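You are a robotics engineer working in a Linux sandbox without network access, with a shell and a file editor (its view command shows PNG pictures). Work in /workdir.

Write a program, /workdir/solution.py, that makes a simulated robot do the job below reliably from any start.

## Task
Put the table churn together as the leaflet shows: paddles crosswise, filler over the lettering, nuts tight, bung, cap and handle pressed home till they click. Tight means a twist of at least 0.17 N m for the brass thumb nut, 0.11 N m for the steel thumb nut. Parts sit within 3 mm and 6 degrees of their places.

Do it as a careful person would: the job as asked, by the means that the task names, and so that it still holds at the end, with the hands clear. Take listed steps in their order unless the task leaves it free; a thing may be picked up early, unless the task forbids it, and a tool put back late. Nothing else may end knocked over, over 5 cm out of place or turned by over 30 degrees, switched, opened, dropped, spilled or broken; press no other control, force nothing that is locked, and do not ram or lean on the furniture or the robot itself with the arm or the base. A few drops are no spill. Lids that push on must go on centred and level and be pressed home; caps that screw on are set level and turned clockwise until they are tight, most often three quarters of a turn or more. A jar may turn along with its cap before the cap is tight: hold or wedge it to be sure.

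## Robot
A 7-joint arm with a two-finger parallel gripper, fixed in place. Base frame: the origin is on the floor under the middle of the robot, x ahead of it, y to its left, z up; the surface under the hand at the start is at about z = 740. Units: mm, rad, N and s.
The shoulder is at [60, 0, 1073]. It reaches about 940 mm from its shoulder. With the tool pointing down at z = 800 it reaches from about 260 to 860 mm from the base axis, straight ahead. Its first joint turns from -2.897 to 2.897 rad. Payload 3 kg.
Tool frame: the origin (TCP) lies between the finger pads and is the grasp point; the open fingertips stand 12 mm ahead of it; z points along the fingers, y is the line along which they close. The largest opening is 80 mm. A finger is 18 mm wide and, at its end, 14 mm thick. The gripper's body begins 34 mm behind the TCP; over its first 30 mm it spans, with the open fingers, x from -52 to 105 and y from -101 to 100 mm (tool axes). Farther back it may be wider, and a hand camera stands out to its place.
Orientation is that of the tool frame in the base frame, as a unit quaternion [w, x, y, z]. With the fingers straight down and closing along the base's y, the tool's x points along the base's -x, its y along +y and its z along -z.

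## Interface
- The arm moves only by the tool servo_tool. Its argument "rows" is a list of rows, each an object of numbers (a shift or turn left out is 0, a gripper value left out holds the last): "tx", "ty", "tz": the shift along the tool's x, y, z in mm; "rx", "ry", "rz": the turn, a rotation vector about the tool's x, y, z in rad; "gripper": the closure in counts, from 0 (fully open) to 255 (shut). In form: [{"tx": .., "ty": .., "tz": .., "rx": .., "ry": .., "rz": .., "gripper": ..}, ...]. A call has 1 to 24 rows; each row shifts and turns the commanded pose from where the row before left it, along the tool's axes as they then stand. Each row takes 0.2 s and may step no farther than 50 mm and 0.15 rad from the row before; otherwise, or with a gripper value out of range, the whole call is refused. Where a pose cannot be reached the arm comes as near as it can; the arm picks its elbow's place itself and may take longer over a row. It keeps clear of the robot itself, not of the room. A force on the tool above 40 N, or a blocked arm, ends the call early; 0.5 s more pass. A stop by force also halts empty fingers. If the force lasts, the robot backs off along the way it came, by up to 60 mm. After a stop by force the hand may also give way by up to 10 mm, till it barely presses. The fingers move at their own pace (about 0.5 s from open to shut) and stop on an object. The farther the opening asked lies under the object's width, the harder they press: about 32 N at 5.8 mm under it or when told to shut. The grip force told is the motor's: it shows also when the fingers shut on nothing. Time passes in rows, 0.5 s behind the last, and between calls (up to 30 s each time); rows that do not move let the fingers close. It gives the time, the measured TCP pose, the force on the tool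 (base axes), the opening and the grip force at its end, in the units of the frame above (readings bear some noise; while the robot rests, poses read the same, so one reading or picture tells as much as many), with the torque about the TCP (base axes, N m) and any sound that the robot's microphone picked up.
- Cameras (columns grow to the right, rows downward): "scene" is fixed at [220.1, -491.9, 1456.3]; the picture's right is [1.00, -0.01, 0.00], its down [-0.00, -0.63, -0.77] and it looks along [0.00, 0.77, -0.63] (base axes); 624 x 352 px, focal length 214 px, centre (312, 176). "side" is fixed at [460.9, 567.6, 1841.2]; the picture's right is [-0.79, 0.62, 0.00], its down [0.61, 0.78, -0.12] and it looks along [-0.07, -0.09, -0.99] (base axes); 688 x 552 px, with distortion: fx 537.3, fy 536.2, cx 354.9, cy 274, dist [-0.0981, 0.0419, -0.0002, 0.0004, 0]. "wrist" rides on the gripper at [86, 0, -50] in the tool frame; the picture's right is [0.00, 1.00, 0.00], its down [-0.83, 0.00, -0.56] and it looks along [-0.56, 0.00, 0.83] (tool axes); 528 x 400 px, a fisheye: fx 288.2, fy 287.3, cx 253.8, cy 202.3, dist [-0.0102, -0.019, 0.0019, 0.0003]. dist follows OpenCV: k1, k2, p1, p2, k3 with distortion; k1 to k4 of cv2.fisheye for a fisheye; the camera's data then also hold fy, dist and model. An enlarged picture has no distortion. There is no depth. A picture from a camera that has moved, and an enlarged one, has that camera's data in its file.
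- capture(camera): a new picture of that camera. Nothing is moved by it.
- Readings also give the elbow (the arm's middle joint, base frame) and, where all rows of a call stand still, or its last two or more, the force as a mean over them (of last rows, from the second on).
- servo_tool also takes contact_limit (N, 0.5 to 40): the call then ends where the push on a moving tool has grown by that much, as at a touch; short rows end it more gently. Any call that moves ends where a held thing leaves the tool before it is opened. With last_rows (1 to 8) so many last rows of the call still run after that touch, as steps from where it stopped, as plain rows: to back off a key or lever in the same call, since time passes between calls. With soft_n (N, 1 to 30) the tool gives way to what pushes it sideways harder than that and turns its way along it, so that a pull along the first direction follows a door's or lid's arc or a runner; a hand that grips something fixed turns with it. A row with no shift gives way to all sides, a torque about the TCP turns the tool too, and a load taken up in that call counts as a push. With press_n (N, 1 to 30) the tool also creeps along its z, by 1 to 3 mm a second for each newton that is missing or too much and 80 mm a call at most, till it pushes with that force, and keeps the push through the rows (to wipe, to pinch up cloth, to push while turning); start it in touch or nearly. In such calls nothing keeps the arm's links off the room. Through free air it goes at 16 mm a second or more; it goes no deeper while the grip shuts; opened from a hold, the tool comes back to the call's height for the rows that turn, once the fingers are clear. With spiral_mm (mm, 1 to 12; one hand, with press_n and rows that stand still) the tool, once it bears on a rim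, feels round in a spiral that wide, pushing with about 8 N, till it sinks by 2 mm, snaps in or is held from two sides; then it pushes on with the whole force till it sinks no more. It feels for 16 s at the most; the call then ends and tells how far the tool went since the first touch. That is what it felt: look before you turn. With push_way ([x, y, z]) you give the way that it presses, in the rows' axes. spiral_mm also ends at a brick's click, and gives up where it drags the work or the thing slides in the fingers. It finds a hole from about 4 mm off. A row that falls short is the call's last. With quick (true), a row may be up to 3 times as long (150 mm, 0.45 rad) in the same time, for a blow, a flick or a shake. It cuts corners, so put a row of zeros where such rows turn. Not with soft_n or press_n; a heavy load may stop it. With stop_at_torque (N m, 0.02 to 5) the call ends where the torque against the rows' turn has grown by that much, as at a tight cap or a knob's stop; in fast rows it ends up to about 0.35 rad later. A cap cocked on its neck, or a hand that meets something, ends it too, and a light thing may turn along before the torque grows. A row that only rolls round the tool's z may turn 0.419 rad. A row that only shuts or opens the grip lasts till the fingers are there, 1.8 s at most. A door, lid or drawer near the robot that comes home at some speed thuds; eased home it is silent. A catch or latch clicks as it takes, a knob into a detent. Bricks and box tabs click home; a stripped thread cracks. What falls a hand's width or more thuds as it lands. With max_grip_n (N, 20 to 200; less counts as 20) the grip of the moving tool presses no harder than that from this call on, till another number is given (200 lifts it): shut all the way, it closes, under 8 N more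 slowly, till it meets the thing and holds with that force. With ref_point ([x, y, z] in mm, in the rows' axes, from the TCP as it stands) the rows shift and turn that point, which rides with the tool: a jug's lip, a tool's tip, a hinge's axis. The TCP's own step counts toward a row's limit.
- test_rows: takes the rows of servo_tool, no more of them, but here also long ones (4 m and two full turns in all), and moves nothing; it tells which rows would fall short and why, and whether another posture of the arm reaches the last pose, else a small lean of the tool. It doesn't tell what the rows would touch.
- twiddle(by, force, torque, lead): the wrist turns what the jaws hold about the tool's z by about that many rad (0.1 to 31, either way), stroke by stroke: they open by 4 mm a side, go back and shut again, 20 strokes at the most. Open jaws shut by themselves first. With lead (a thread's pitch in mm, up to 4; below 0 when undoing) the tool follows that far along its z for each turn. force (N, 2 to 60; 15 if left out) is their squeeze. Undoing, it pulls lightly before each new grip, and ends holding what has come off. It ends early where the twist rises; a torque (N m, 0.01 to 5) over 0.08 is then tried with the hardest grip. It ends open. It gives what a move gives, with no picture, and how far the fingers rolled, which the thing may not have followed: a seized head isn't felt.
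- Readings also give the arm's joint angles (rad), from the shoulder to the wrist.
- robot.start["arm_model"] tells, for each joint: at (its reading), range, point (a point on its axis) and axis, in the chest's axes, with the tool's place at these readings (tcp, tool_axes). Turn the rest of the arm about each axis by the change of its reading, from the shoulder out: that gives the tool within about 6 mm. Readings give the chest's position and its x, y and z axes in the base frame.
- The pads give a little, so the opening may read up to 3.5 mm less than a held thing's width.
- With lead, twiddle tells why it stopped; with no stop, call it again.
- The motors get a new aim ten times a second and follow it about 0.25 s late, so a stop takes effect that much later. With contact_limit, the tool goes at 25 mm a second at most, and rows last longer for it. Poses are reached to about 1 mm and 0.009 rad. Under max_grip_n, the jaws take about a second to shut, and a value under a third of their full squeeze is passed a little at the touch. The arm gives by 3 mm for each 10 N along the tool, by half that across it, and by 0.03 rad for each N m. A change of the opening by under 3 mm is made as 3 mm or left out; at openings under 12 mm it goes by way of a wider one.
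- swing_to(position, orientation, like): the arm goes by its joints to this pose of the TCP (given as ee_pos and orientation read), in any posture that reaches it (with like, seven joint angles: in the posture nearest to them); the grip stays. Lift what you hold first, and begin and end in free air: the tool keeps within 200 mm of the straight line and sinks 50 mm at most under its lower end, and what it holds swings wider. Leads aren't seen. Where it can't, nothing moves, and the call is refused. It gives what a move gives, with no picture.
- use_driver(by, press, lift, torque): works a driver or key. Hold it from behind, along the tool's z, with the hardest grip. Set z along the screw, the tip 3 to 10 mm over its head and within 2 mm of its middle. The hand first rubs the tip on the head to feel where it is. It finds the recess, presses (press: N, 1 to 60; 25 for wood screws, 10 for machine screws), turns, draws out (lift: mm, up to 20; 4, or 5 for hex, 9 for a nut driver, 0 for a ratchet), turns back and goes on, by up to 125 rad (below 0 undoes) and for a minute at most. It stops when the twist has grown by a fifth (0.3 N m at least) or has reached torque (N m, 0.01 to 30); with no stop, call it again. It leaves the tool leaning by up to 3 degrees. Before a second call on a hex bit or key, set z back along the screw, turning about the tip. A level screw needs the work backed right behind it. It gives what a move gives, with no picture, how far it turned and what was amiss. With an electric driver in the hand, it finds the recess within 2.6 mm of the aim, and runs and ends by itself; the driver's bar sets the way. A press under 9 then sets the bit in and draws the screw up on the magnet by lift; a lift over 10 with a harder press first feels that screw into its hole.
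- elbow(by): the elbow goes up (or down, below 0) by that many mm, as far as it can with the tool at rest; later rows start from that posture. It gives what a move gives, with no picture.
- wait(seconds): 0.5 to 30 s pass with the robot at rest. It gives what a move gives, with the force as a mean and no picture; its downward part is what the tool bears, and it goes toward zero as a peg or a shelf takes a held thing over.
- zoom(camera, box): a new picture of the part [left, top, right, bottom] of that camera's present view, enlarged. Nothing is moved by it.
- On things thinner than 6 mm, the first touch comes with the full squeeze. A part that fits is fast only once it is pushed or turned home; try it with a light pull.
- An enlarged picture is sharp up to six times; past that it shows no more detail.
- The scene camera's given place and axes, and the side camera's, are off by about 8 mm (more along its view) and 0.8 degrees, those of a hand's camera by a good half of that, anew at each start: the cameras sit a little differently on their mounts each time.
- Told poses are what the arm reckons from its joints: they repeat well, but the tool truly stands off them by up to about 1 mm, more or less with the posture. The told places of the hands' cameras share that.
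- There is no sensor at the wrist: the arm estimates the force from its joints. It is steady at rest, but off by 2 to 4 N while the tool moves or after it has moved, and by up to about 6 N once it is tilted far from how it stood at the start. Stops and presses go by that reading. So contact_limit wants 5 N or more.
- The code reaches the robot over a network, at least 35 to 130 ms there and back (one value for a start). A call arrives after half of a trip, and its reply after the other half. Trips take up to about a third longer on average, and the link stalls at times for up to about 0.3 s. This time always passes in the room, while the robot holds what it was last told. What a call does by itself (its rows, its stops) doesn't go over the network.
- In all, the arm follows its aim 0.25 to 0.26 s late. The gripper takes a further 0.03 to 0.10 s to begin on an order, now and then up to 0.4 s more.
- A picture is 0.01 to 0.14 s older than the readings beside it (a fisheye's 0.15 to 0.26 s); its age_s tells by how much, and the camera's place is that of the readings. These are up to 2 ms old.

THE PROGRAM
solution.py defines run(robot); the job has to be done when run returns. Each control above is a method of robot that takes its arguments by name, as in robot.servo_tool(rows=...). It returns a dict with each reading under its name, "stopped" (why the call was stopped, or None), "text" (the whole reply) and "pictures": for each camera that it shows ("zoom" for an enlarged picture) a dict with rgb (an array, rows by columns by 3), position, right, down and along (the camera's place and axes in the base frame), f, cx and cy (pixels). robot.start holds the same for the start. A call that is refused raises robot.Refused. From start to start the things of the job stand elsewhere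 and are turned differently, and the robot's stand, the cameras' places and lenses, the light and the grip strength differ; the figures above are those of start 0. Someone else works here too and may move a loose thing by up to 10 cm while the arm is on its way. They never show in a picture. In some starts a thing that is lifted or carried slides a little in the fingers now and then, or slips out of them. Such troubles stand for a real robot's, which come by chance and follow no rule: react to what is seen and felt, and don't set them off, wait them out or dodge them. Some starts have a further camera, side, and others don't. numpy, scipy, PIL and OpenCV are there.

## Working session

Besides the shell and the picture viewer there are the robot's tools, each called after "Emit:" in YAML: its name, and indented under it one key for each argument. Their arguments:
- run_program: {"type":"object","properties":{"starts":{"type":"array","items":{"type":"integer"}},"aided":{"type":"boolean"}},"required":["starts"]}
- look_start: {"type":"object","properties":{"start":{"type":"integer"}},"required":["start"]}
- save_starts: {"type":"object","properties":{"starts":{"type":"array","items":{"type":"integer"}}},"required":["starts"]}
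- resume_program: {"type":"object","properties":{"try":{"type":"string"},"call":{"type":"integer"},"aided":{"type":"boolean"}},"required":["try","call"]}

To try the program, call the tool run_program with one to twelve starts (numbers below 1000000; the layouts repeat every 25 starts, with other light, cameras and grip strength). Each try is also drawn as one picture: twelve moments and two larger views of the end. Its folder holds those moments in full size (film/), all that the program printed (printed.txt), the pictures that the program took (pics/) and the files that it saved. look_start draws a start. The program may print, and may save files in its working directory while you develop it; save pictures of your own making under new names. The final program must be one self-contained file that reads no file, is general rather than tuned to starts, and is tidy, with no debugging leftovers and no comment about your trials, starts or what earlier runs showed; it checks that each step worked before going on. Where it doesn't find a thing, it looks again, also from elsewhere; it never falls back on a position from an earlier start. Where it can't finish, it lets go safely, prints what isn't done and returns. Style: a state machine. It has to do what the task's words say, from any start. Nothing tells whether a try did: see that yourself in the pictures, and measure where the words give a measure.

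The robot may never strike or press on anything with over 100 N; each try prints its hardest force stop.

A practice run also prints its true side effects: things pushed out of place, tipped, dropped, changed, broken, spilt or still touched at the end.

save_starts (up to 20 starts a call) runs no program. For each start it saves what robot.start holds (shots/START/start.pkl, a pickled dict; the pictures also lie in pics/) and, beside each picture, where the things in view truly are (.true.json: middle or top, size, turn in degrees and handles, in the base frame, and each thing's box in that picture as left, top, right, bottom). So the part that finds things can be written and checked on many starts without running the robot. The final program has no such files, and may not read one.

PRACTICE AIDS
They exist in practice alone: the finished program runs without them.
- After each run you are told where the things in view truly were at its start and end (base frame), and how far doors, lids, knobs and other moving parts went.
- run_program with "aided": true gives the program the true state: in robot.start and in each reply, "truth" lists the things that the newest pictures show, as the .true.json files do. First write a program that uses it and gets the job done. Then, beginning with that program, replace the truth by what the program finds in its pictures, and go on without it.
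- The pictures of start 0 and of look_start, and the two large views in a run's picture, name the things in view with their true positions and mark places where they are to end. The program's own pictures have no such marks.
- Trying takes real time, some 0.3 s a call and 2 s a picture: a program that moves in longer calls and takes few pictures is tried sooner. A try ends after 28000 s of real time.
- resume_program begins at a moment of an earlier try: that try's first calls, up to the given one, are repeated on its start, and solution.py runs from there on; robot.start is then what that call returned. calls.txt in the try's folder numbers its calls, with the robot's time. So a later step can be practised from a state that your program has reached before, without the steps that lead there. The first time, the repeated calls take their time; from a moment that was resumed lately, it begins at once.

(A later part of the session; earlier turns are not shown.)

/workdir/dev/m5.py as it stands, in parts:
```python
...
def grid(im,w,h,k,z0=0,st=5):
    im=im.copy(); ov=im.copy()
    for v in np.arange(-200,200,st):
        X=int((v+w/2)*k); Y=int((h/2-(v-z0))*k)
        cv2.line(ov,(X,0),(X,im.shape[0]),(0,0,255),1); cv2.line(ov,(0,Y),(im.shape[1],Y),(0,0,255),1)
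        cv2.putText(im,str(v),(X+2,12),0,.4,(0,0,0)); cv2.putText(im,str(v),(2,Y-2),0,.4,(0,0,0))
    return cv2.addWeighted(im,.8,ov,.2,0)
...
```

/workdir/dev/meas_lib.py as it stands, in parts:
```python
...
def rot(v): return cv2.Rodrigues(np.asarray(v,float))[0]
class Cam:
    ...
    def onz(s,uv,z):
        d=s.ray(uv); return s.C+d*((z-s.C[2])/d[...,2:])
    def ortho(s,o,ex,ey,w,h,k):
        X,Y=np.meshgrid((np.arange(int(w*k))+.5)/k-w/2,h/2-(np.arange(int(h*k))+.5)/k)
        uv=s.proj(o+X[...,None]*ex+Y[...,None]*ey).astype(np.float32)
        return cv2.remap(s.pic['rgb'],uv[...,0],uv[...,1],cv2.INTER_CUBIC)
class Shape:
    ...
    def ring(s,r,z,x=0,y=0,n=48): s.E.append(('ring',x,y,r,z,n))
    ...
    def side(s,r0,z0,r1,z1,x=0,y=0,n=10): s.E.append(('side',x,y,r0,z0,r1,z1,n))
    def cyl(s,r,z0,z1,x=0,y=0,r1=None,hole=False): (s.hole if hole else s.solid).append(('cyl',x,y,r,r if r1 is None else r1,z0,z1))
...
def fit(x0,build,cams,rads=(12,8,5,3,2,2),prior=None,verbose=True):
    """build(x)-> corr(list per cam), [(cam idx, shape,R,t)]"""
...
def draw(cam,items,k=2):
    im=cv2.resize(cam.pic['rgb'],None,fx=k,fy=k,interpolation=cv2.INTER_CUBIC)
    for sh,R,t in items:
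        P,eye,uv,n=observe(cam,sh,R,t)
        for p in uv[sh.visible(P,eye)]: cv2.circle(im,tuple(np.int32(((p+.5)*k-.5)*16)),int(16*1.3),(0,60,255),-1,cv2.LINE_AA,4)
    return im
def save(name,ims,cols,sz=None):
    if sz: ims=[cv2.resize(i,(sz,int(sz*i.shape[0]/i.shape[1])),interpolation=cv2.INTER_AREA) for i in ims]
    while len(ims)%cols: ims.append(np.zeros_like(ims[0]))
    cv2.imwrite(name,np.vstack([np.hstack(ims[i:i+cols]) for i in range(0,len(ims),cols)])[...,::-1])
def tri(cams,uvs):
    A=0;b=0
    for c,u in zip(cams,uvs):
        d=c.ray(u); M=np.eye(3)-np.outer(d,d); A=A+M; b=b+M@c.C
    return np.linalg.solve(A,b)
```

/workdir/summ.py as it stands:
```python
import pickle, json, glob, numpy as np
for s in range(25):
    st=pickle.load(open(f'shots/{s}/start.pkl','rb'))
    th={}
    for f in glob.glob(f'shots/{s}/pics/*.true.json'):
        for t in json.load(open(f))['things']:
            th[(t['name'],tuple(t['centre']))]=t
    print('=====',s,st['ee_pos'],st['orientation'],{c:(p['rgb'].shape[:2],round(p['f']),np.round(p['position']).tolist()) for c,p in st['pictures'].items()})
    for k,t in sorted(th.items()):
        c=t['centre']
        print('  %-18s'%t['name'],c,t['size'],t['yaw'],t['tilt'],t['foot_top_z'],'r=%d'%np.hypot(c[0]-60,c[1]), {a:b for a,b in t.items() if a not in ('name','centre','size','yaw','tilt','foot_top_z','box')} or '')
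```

View /workdir/start0/pics/000_side.png

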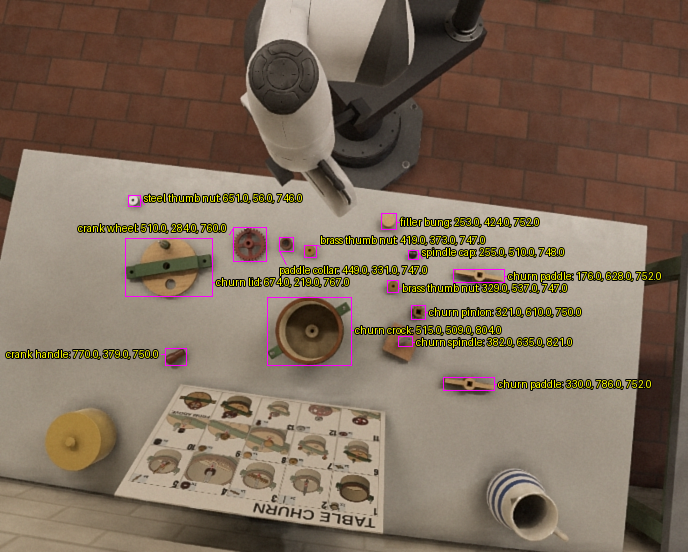

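```bash
cd /workdir; python3 summ.py | head -42; ls runs/008_start0 runs/008_start0/pics | head -50; cat runs/008_start0/calls.txt | head -8
```

```text
===== 0 [355.9, 329.3, 1079.9] [0.0, 0.0, 1.0, -0.001] {'scene': ((352, 624), 214, [220.0, -492.0, 1456.0]), 'wrist': ((400, 528), 288, [270.0, 329.0, 1130.0]), 'side': ((552, 688), 537, [461.0, 568.0, 1841.0])}
  brass thumb nut    [329.0, 537.0, 747.0] [22.0, 22.0, 14.0] -165.0 0 [740.0, 754.0] r=600 
  brass thumb nut    [419.0, 373.0, 747.0] [22.0, 22.0, 14.0] 63.0 0 [740.0, 754.0] r=517 
  churn crock        [515.0, 509.0, 804.0] [176.0, 126.0, 128.0] 175.0 0 [740.0, 868.0] r=682 
  churn lid          [674.0, 219.0, 767.0] [180.0, 122.0, 53.0] 151.0 0 [740.0, 793.0] r=651 
  churn paddle       [176.0, 628.0, 752.0] [100.0, 23.0, 24.0] 133.0 0 [740.0, 764.0] r=638 
  churn paddle       [330.0, 786.0, 752.0] [100.0, 23.0, 24.0] -46.0 0 [740.0, 764.0] r=831 
  churn pinion       [321.0, 610.0, 750.0] [20.0, 20.0, 20.0] 135.0 0 [740.0, 760.0] r=663 
  churn spindle      [382.0, 635.0, 821.0] [19.0, 19.0, 152.0] -47.0 3 [744.0, 897.0] r=711 
  crank handle       [770.0, 379.0, 750.0] [21.0, 21.0, 42.0] 174.0 83 [737.0, 763.0] r=804 
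  crank wheel        [510.0, 284.0, 760.0] [66.0, 65.0, 40.0] -122.0 0 [740.0, 780.0] r=532 
  filler bung        [253.0, 424.0, 752.0] [29.0, 29.0, 24.0] -74.0 0 [740.0, 764.0] r=465 
  paddle collar      [449.0, 331.0, 747.0] [25.0, 25.0, 14.0] 157.0 0 [740.0, 754.0] r=510 
  spindle cap        [255.0, 510.0, 748.0] [18.0, 18.0, 17.0] -86.0 0 [740.0, 757.0] r=546 
  steel thumb nut    [651.0, 56.0, 746.0] [20.0, 20.0, 12.0] -98.0 0 [740.0, 752.0] r=593 
===== 1 [471.0, -41.9, 1016.4] [0.0, 0.001, 1.0, 0.0] {'scene': ((352, 624), 189, [401.0, 644.0, 1294.0]), 'wrist': ((400, 528), 288, [386.0, -42.0, 1066.0]), 'side': ((552, 688), 586, [122.0, 268.0, 1858.0])}
  brass thumb nut    [460.0, 265.0, 747.0] [22.0, 22.0, 14.0] -47.0 0 [740.0, 754.0] r=479 
  brass thumb nut    [609.0, 447.0, 747.0] [22.0, 22.0, 14.0] 171.0 0 [740.0, 754.0] r=707 
  churn crock        [502.0, 382.0, 804.0] [176.0, 126.0, 128.0] -32.0 0 [740.0, 868.0] r=584 
  churn lid          [872.0, 172.0, 767.0] [180.0, 122.0, 53.0] -152.0 0 [740.0, 793.0] r=830 
  churn paddle       [292.0, 585.0, 752.0] [100.0, 23.0, 24.0] 34.0 0 [740.0, 764.0] r=629 
  churn paddle       [350.0, 318.0, 752.0] [100.0, 23.0, 24.0] 100.0 0 [740.0, 764.0] r=430 
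  churn pinion       [436.0, 621.0, 750.0] [20.0, 20.0, 20.0] 62.0 0 [740.0, 760.0] r=725 
  churn spindle      [498.0, 596.0, 821.0] [19.0, 19.0, 152.0] -32.0 3 [744.0, 897.0] r=739 
  crank handle       [602.0, 118.0, 750.0] [21.0, 21.0, 42.0] 130.0 83 [737.0, 763.0] r=554 
  crank wheel        [687.0, 322.0, 760.0] [66.0, 65.0, 40.0] 88.0 0 [740.0, 780.0] r=704 
  filler bung        [656.0, 466.0, 752.0] [29.0, 29.0, 24.0] 141.0 0 [740.0, 764.0] r=756 
  paddle collar      [191.0, 568.0, 747.0] [25.0, 25.0, 14.0] 80.0 0 [740.0, 754.0] r=582 
  spindle cap        [356.0, 526.0, 748.0] [18.0, 18.0, 17.0] 166.0 0 [740.0, 757.0] r=603 
  steel thumb nut    [553.0, 145.0, 746.0] [20.0, 20.0, 12.0] -19.0 0 [740.0, 752.0] r=513 
===== 2 [0.0, 445.1, 1044.4] [-0.001, 0.0, 1.0, 0.0] {'scene': ((352, 624), 189, [55.0, 504.0, 1455.0]), 'wrist': ((400, 528), 288, [-85.0, 446.0, 1094.0]), 'side': ((552, 688), 641, [296.0, 158.0, 1863.0])}
  brass thumb nut    [353.0, 535.0, 747.0] [22.0, 22.0, 14.0] -157.0 0 [740.0, 754.0] r=609 
  brass thumb nut    [369.0, 458.0, 747.0] [22.0, 22.0, 14.0] -82.0 0 [740.0, 754.0] r=552 
  churn crock        [542.0, 436.0, 804.0] [176.0, 126.0, 128.0] 44.0 0 [740.0, 868.0] r=649 
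  churn lid          [852.0, 279.0, 767.0] [180.0, 122.0, 53.0] -76.0 0 [740.0, 793.0] r=839 
  churn paddle       [218.0, 624.0, 752.0] [100.0, 23.0, 24.0] -112.0 0 [740.0, 764.0] r=643 
  churn paddle       [385.0, 745.0, 752.0] [100.0, 23.0, 24.0] 111.0 0 [740.0, 764.0] r=812 
  churn pinion       [402.0, 646.0, 750.0] [20.0, 20.0, 20.0] -21.0 0 [740.0, 760.0] r=730 
  churn spindle      [472.0, 614.0, 821.0] [19.0, 19.0, 152.0] -51.0 3 [744.0, 897.0] r=739 
  crank handle       [636.0, 322.0, 750.0] [21.0, 21.0, 42.0] -19.0 83 [737.0, 763.0] r=659 
  crank wheel        [672.0, 193.0, 760.0] [66.0, 65.0, 40.0] 172.0 0 [740.0, 780.0] r=641 
  filler bung        [285.0, 506.0, 752.0] [29.0, 29.0, 24.0] -68.0 0 [740.0, 764.0] r=553 
runs/008_start0:
calls.txt
film
film.png
log.pkl
pics
printed.txt
solution.py

runs/008_start0/pics:
000_scene.json
000_scene.png
000_side.json
000_side.png
000_wrist.json
000_wrist.png
001_scene.json
001_scene.png
007_zoom.json
007_zoom.png
008_wrist.json
008_wrist.png
013_zoom.json
013_zoom.png
020_zoom.json
020_zoom.png
026_zoom.json
026_zoom.png
027_side.json
027_side.png
033_zoom.json
033_zoom.png
034_side.json
034_side.png
040_zoom.json
040_zoom.png
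041_side.json
041_side.png
047_zoom.json
047_zoom.png
048_side.json
048_side.png
054_zoom.json
054_zoom.png
055_side.json
055_side.png
066_zoom.json
066_zoom.png
073_zoom.json
073_zoom.png
1 0.1 s capture
2 0.9 s servo_tool
3 2.8 s servo_tool
4 3.6 s servo_tool
5 5.2 s wait
6 5.3 s zoom
7 5.4 s capture
8 6.2 s servo_toolTraceback (most recent call last):
  File "/workdir/summ.py", line 11, in <module>
    print('  %-18s'%t['name'],c,t['size'],t['yaw'],t['tilt'],t['foot_top_z'],'r=%d'%np.hypot(c[0]-60,c[1]), {a:b for a,b in t.items() if a not in ('name','centre','size','yaw','tilt','foot_top_z','box')} or '')
    ~~~~~^^^^^^^^^^^^^^^^^^^^^^^^^^^^^^^^^^^^^^^^^^^^^^^^^^^^^^^^^^^^^^^^^^^^^^^^^^^^^^^^^^^^^^^^^^^^^^^^^^^^^^^^^^^^^^^^^^^^^^^^^^^^^^^^^^^^^^^^^^^^^^^^^^^^^^^^^^^^^^^^^^^^^^^^^^^^^^^^^^^^^^^^^^^^^^^^^^^^^^^^^
BrokenPipeError: [Errno 32] Broken pipe
```

```bash
cd /workdir/dev; cat > m8.py <<'E'
from meas_lib import *
L=pickle.load(open('../runs/008_start0/log.pkl','rb'))
L5=pickle.load(open('../runs/005_start0/log.pkl','rb'))
save('../pics/m.png',[L[i]['pic']['rgb'] for i in (4,5,7,0)]+[L5[i]['pic']['rgb'] for i in (25,35,36,34)],4,440)
for i in (4,5,6,7): print(L[i]['p'])
E
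python3 m8.py; grep -n "wheel" ../runs/008_start0/printed.txt | head; cat ../runs/008_start0/printed.txt | cut -c1-260 | head -20
```

```text
[531.2 296.8 875. ]
[460.1 251.9 851.4]
[458.4 268.4 959.1]
[506.4 254.1 865. ]
{'name': 'spindle cap', 'centre': [255.0, 510.0, 748.0], 'size': [18.0, 18.0, 17.0], 'yaw': -86.0, 'tilt': 0, 'foot_top_z': [740.0, 757.0]}
{'name': 'table churn leaflet', 'centre': [714.0, 647.0, 873.0], 'size': [420.0, 193.0, 265.0], 'yaw': -45.0, 'tilt': 0, 'foot_top_z': [740.0, 1005.0]}
{'name': 'spindle holder', 'centre': [385.0, 637.0, 749.0], 'size': [60.0, 60.0, 19.0], 'yaw': -62.0, 'tilt': 0, 'foot_top_z': [740.0, 759.0]}
steel thumb nut 19.7 32.6
[ 438.8  493.9 1517.9] [0.58878118 0.66338133 0.46180292]
spindle cap 17.1 32.0
[ 438.8  495.2 1519.3] [0.59142895 0.66052506 0.46251318]
9.9 31.8
[0.0, 0.7, -3.7]
```

View /workdir/pics/m.png

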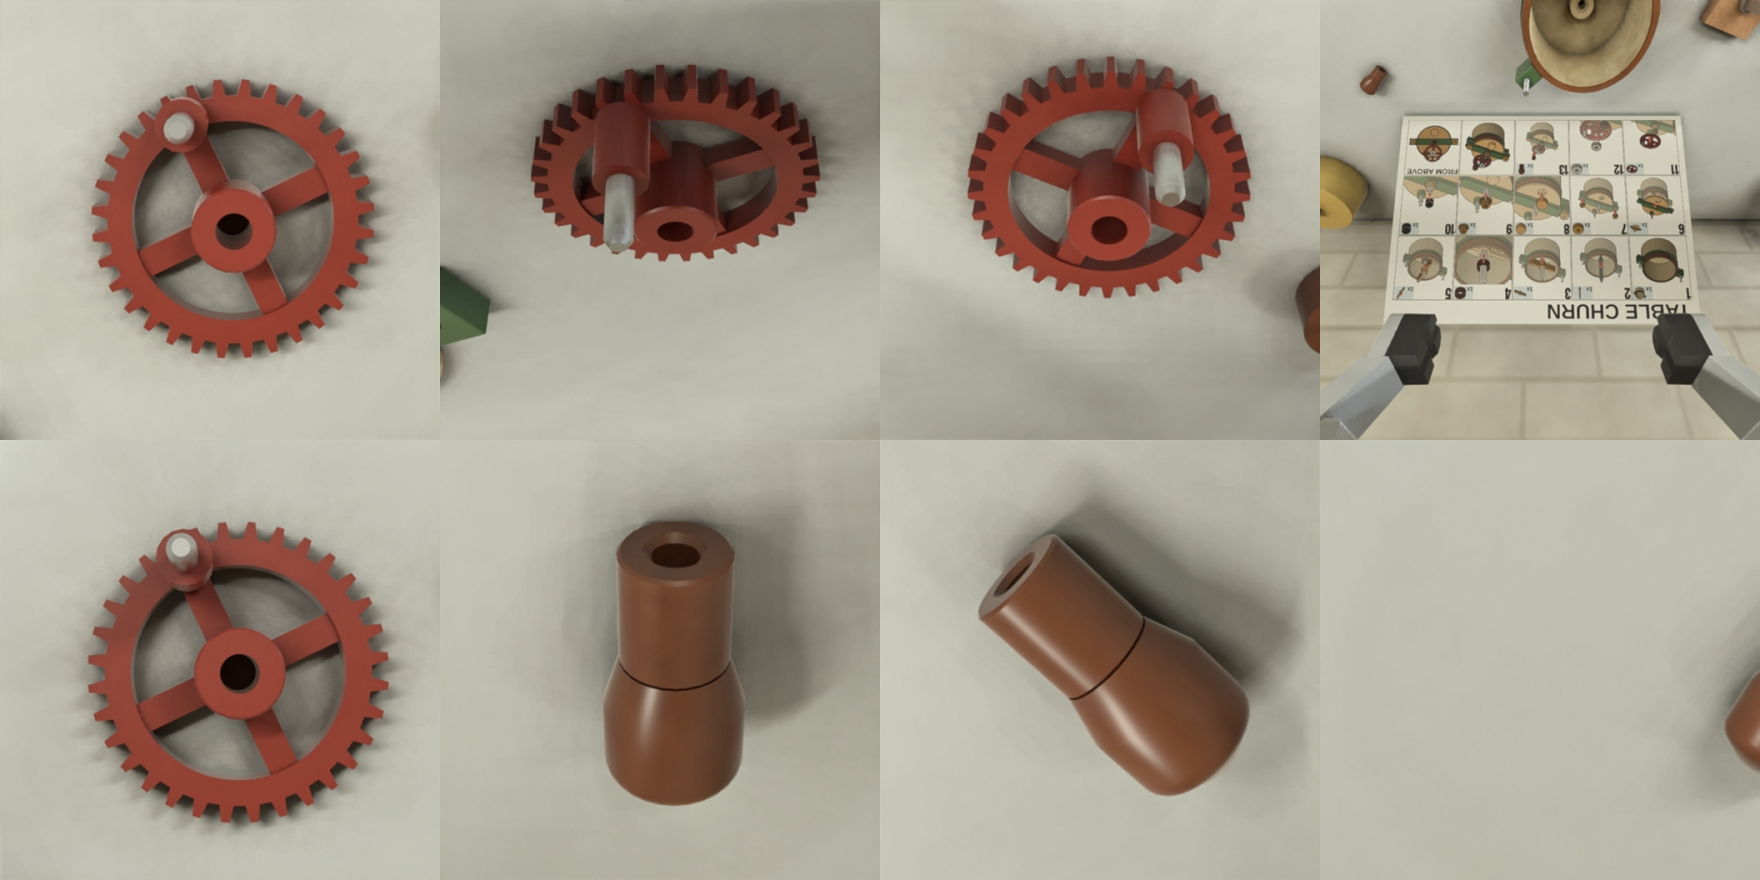

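```bash
cd /workdir/dev; cat > m9.py <<'E'
from meas_lib import *
L=pickle.load(open('../runs/008_start0/log.pkl','rb'))
L5=pickle.load(open('../runs/005_start0/log.pkl','rb'))
corr=np.load('corr5.npy')
cams=[Cam(L[i]['pic'],corr) for i in (4,5,7)]
k=528/440
def m(x,y): return np.array([x%440,y%440])*k
print(tri(cams[:2],[m(234,230),m(675,231)]),tri(cams[:2],[m(178,129),m(619,243)]))
print(cams[2].onz(m(1108,229),739+20),cams[2].onz(m(1169,197),739+40))
def Rz(a): return rot([0,0,a])
def wheel(x):
    hr,hh,br,rin,rh,px,pbr,pbh,pr,ph=x
    s=Shape(); s.ring(hr-.5,hh); s.ring(br,hh); s.side(hr,rh+1,hr,hh-1); s.cyl(hr,0,hh); s.cyl(br,-1,hh+1,hole=True)
    s.ring(rin,rh,n=96); s.cyl(33,0,rh-.3); s.cyl(rin,0,rh,hole=True) if 0 else None
    s.side(pbr,rh+1,pbr,pbh-1,px); s.ring(pbr-.3,pbh,px); s.cyl(pbr,0,pbh,px); s.side(pr,pbh+1,pr,ph-2,px); s.cyl(pr,0,ph-1,px); s.ring(pr-1,ph,px,n=16)
    return s
a=tri(cams[:2],[m(234,230),m(675,231)]); b=tri(cams[:2],[m(178,129),m(619,243)]); c=cams[2].onz(m(1108,229),a[2]); d=cams[2].onz(m(1169,197),b[2])
x0=np.r_[9.8,a[2]-739,4.2,24.5,8,26,6,26,3,40,a[0],a[1],np.arctan2(*(b-a)[1::-1]),c[0],c[1],np.arctan2(*(d-c)[1::-1])]
def build(x):
    s=wheel(x[:10]); return [corr]*3,[(0,s,Rz(x[12]),np.r_[x[10:12],739]),(1,s,Rz(x[12]),np.r_[x[10:12],739]),(2,s,Rz(x[15]),np.r_[x[13:15],739])]
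x=fit(x0,build,cams,rads=(8,5,3,2,2)); print(x.round(2))
ims=[draw(cams[i],[(s,R,t)]) for i,s,R,t in build(x)[1]]
# handle
hc=[Cam(L5[i]['pic'],corr) for i in (35,36)]
h0=tri(hc,[m(675,552),m(1016,576)]); h1=tri(hc,[m(674,790),m(1212,765)]); print(h0,h1)
def frame(az,el):
    z=np.array([np.cos(az)*np.cos(el),np.sin(az)*np.cos(el),np.sin(el)]); y=np.cross([0,0,1],z); y/=np.linalg.norm(y); return np.c_[np.cross(y,z),y,z]
def handle(x):
    rs,l1,l2,rk,l3,rh=x
    s=Shape(); s.ring(rs-.7,0); s.side(rs,1,rs,l1-1); s.ring(rs,l1); s.side(rs,l1,rk,l2); s.side(rk,l2,rk,l3); s.cyl(rs,0,l1); s.cyl(rs,l1,l2,r1=rk); s.cyl(rk,l2,l3); s.ring(rh,0)
    return s
dd=h1-h0
x0=np.r_[8.3,20,27,10.5,36,4.5,h0,np.arctan2(dd[1],dd[0]),.11]
def build2(x): s=handle(x[:6]); return [corr]*2,[(i,s,frame(x[9],x[10]),x[6:9]) for i in (0,1)]
x=fit(x0,build2,hc,rads=(14,10,8,5,3,2,2),prior=np.r_[1,3,1,1,.01,1,5,5,5,1,1]); print(x.round(2))
ims+=[draw(hc[i],[(s,R,t)]) for i,s,R,t in build2(x)[1]]
from m5 import grid
R=frame(x[9],x[10]); ax=R[:,2]; o=x[6:9]+ax*21; ex=np.cross(ax,hc[1].C-o); ex/=np.linalg.norm(ex)
ims.append(cv2.resize(grid(hc[1].ortho(o,ex,ax,52,52,10),52,52,10,21),(1056,1056)))
save('../pics/m.png',ims,3,600)
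E
python3 m9.py
```

```text
[510.42288201 283.99157251 758.6975912 ] [495.98561045 260.72004854 777.82337957]
[511.00884447 283.6036882  759.        ] [496.70426378 259.98228524 779.        ]
median res 0.18893398553370722 883
[ 10.07  19.62   4.3   25.02   6.53  27.6    6.06  25.69   3.    39.93
 510.69 284.19  -2.12 510.89 284.33  -2.12]
[749.29202432 380.42199363 746.38594679] [788.34539088 376.57597058 754.92257223]
median res 0.24550897739409694 375
[ 8.0000e+00  1.7960e+01  2.6660e+01  1.0480e+01  3.6000e+01  4.1900e+00
  7.4882e+02  3.8066e+02  7.4652e+02 -1.1000e-01  1.1000e-01]
[377.54622912 631.9795468  896.0196147 ] [383.92018437 635.20658026 765.69532752] 130.5199635236904
[254.70630521 508.53060779 753.        ] [252.57225331 422.7021143  762.        ]
handle [749.42232693 380.54444984 745.71680585]
[510.38085581 283.90961998 757.        ]
```

View /workdir/pics/m.png

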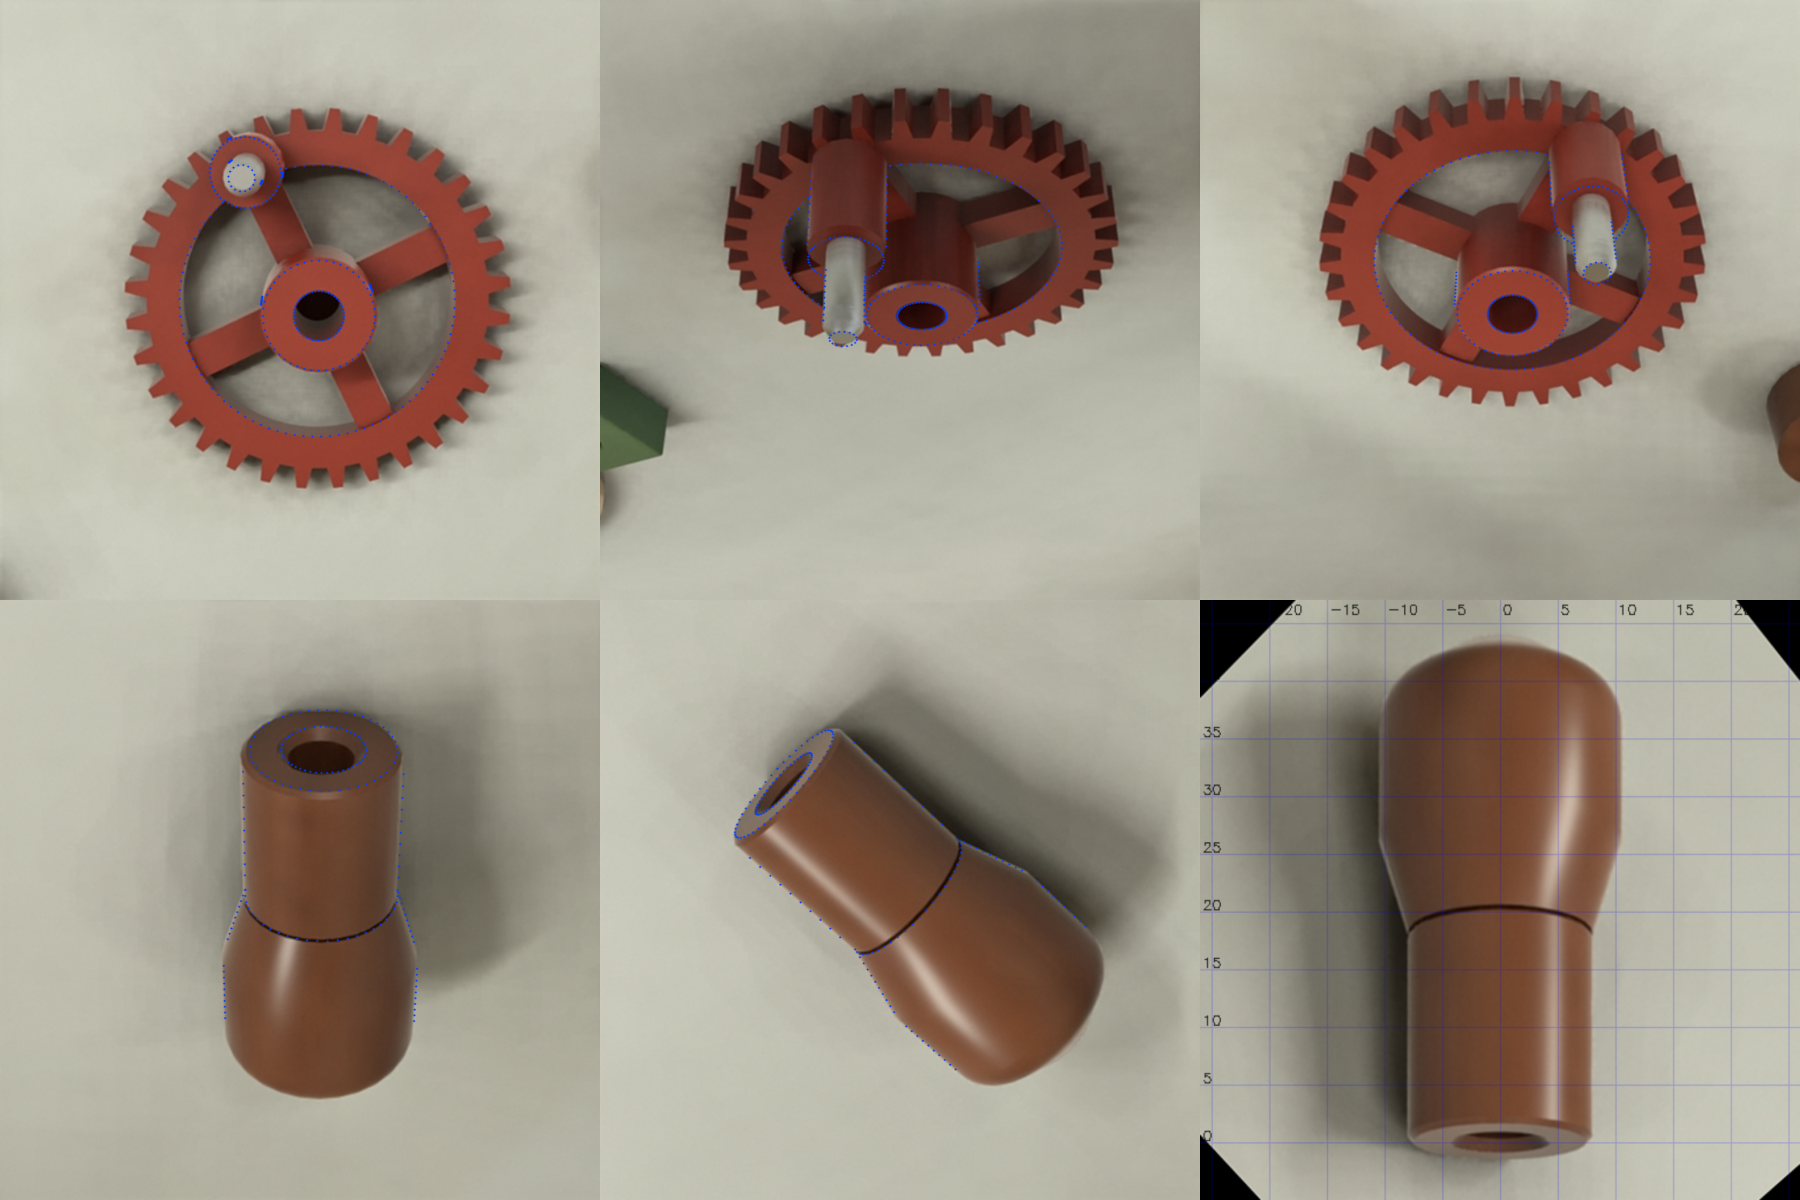

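```bash
cd /workdir/dev; cat > m10.py <<'E'
from meas_lib import *
L=pickle.load(open('../runs/006_start0/log.pkl','rb'))
L8=pickle.load(open('../runs/008_start0/log.pkl','rb'))
save('../pics/m.png',[cv2.resize(L[i]['pic']['rgb'],(528,528)) for i in (0,1,2,3,4,5,6,7)]+[cv2.resize(L8[i]['pic']['rgb'],(528,528)) for i in (8,9,10,13)],4,450)
st=pickle.load(open('../shots/0/start.pkl','rb')); print(st['arm_model']); print({k:v for k,v in L[4]['pic'].items() if k!='rgb'}); print(st.keys())
E
python3 m10.py
```

```text
{'at': [0.83654, -0.32132, 0.00209, 2.3925, 0.00052, 1.07146, 0.83776], 'range': [[-2.86234, 2.86234], [-1.72788, 1.72788], [-2.86234, 2.86234], [0.10472, 3.03687], [-2.86234, 2.86234], [-0.57596, 3.12414], [-3.64774, 2.07694]], 'point': [[60.0, 0.0, 0.0], [60.0, 0.0, 0.0], [-6.9, -74.1, 299.8], [45.4, -15.9, 325.9], [297.2, 264.0, 214.0], [297.2, 264.0, 214.0], [356.0, 329.4, 106.9]], 'axis': [[0.0, 0.0, 1.0], [-0.7423, 0.6701, 0.0], [-0.2116, -0.2345, 0.9488], [-0.7436, 0.6686, -0.0006], [0.5869, 0.6522, -0.4798], [-0.7434, 0.6688, -0.0002], [-0.0006, -0.0009, -1.0]], 'slides': [False, False, False, False, False, False, False], 'tcp': [356.0, 329.3, 6.9], 'tool_axes': [[-1.0, -0.0004, 0.0006], [-0.0004, 1.0, -0.0009], [-0.0006, -0.0009, -1.0]]}
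{'position': array([ 377.9,  301. , 1048.8]), 'right': array([-5.596e-01,  8.288e-01,  4.000e-04]), 'down': array([0.6834, 0.4611, 0.566 ]), 'along': array([ 0.4689,  0.3171, -0.8244]), 'f': 363.6, 'cx': 263.3, 'cy': 59.6, 'age_s': 0.237}
dict_keys(['stopped', 'text', 'time_s', 'ee_pos', 'orientation', 'wrist_force', 'moment', 'grip_width', 'grasp_force', 'joint angles', 'elbow', 'chest position', 'chest axes', 'pictures', 'arm_model'])
```

View /workdir/pics/m.png

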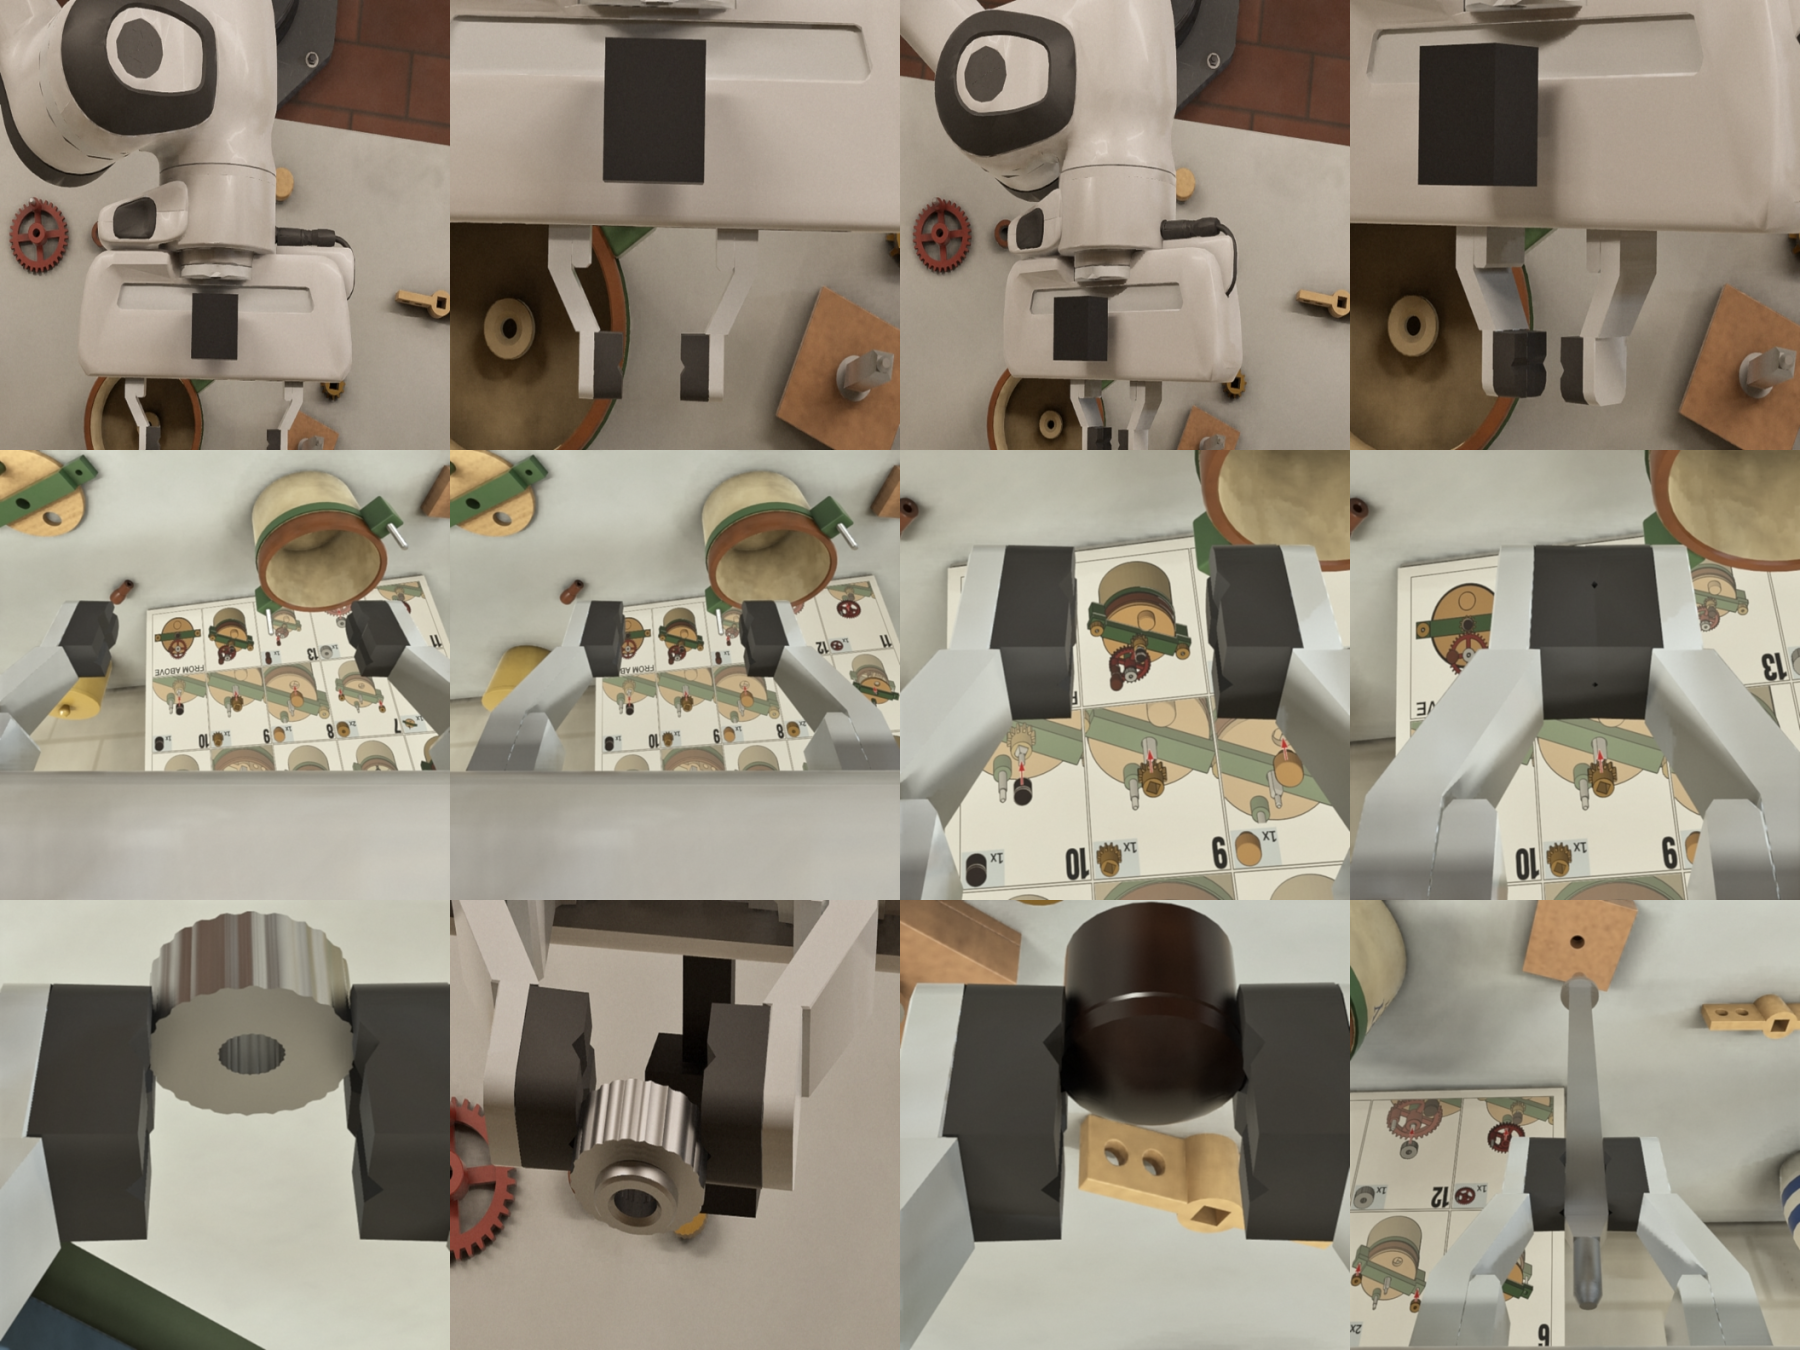

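```bash
cd /workdir/dev; cat m3.py m4.py m6.py | cut -c1-330 | head -90
```

```text
src=open('m2.py').read().split("x0=list(corr0)")[0]; exec(src)
O['crock'][1].update(h=102,ri=55.5,ro=62.5,hl=99,rb=62,hbe=26)
O['lid'][1].update(xb=66,w=13,yp=46,rp=9,r=62)
x0=list(corr0); idx={}
for n,(f,d,p,v) in O.items(): idx[n]=len(x0); x0+=[p[0],p[1],p[2]*100]+list(d.values())
x0=np.array(x0)
def one(n,x,zt=739.):
    f,d,p,v=O[n]; dd=dict(zip(d,x[3:])); sh=f(dd); return [(i,sh,Rz(x[2]/100),np.array([x[0],x[1],zt])) for i in v],dd
names=['crock','lid','paddle','steel','pinion']
for n in names:
    f,d,p,v=O[n]; sl=slice(idx[n],idx[n]+3+len(d))
    x0[sl]=fit(x0[sl],lambda x:([corr0]*len(cams),one(n,x)[0]),cams,prior=np.r_[3,3,3,[2.]*len(d)],verbose=False)
def build(x):
    it=[]
    for n in names: it+=one(n,x[idx[n]:idx[n]+3+len(O[n][1])])[0]
    return [x[:6]]*len(cams),it
x=fit(x0,build,cams,rads=(4,3,2),prior=np.full(len(x0),5.))
print(np.round(x[:6],2))
for n in names: 
    xx=x[idx[n]:idx[n]+3+len(O[n][1])]; print(n,np.round(xx[:3],2),{k:round(float(v),2) for k,v in one(n,xx)[1].items()})
np.save('corr5.npy',x[:6])
src=open('m3.py').read().split("x=fit(x0,build")[0]; exec(src)
pr=np.full(len(x0),5.)
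def fix(n,k,v):
    i=idx[n]+3+list(O[n][1]).index(k); x0[i]=v; pr[i]=0.002
fix('lid','xe',90);fix('lid','st',78);fix('crock','st',78);fix('paddle','l',50)
x=fit(x0,build,cams,rads=(4,3,2),prior=pr)
print(np.round(x[:6],2))
for n in names: 
    xx=x[idx[n]:idx[n]+3+len(O[n][1])]; print(n,np.round(xx[:3],2),{k:round(float(v),2) for k,v in one(n,xx)[1].items()})
np.save('corr5.npy',x[:6])
src=open('m5.py').read().split("def prof")[0].replace('005_','006_').replace("cams=[Cam(e['pic'],corr) for e in L]","cams=[Cam(e['pic']) for e in L]"); exec(src)
ims=[]
for i,ax,w in ((0,1,300),(2,0,300),(1,1,120),(3,0,120)):
    e=L[i]; k=640/w; R=e['R']; zc=-(w/2-30)
    im=cams[i].ortho(e['p']+R[:,2]*zc,R[:,ax],R[:,2],w,w,k)
    ims.append(grid(im,w,w,k,zc,20 if w>200 else 10)[:639,:639])
save('../pics/m.png',ims,2)
save('../pics/m1.png',[L[i]['pic']['rgb'] for i in (4,5,6,7)],4,400)
```

```bash
cd /workdir/dev; cat > m11.py <<'E'
from meas_lib import *
L=pickle.load(open('../runs/005_start0/log.pkl','rb'))
save('../pics/m.png',[L[i]['pic']['rgb'] for i in (0,2,4,7,12,13,15,16,17,18,19,20,21,22,23,24,28,29,30,33)],5,380)
E
python3 m11.py
```

```text
(no output)
```

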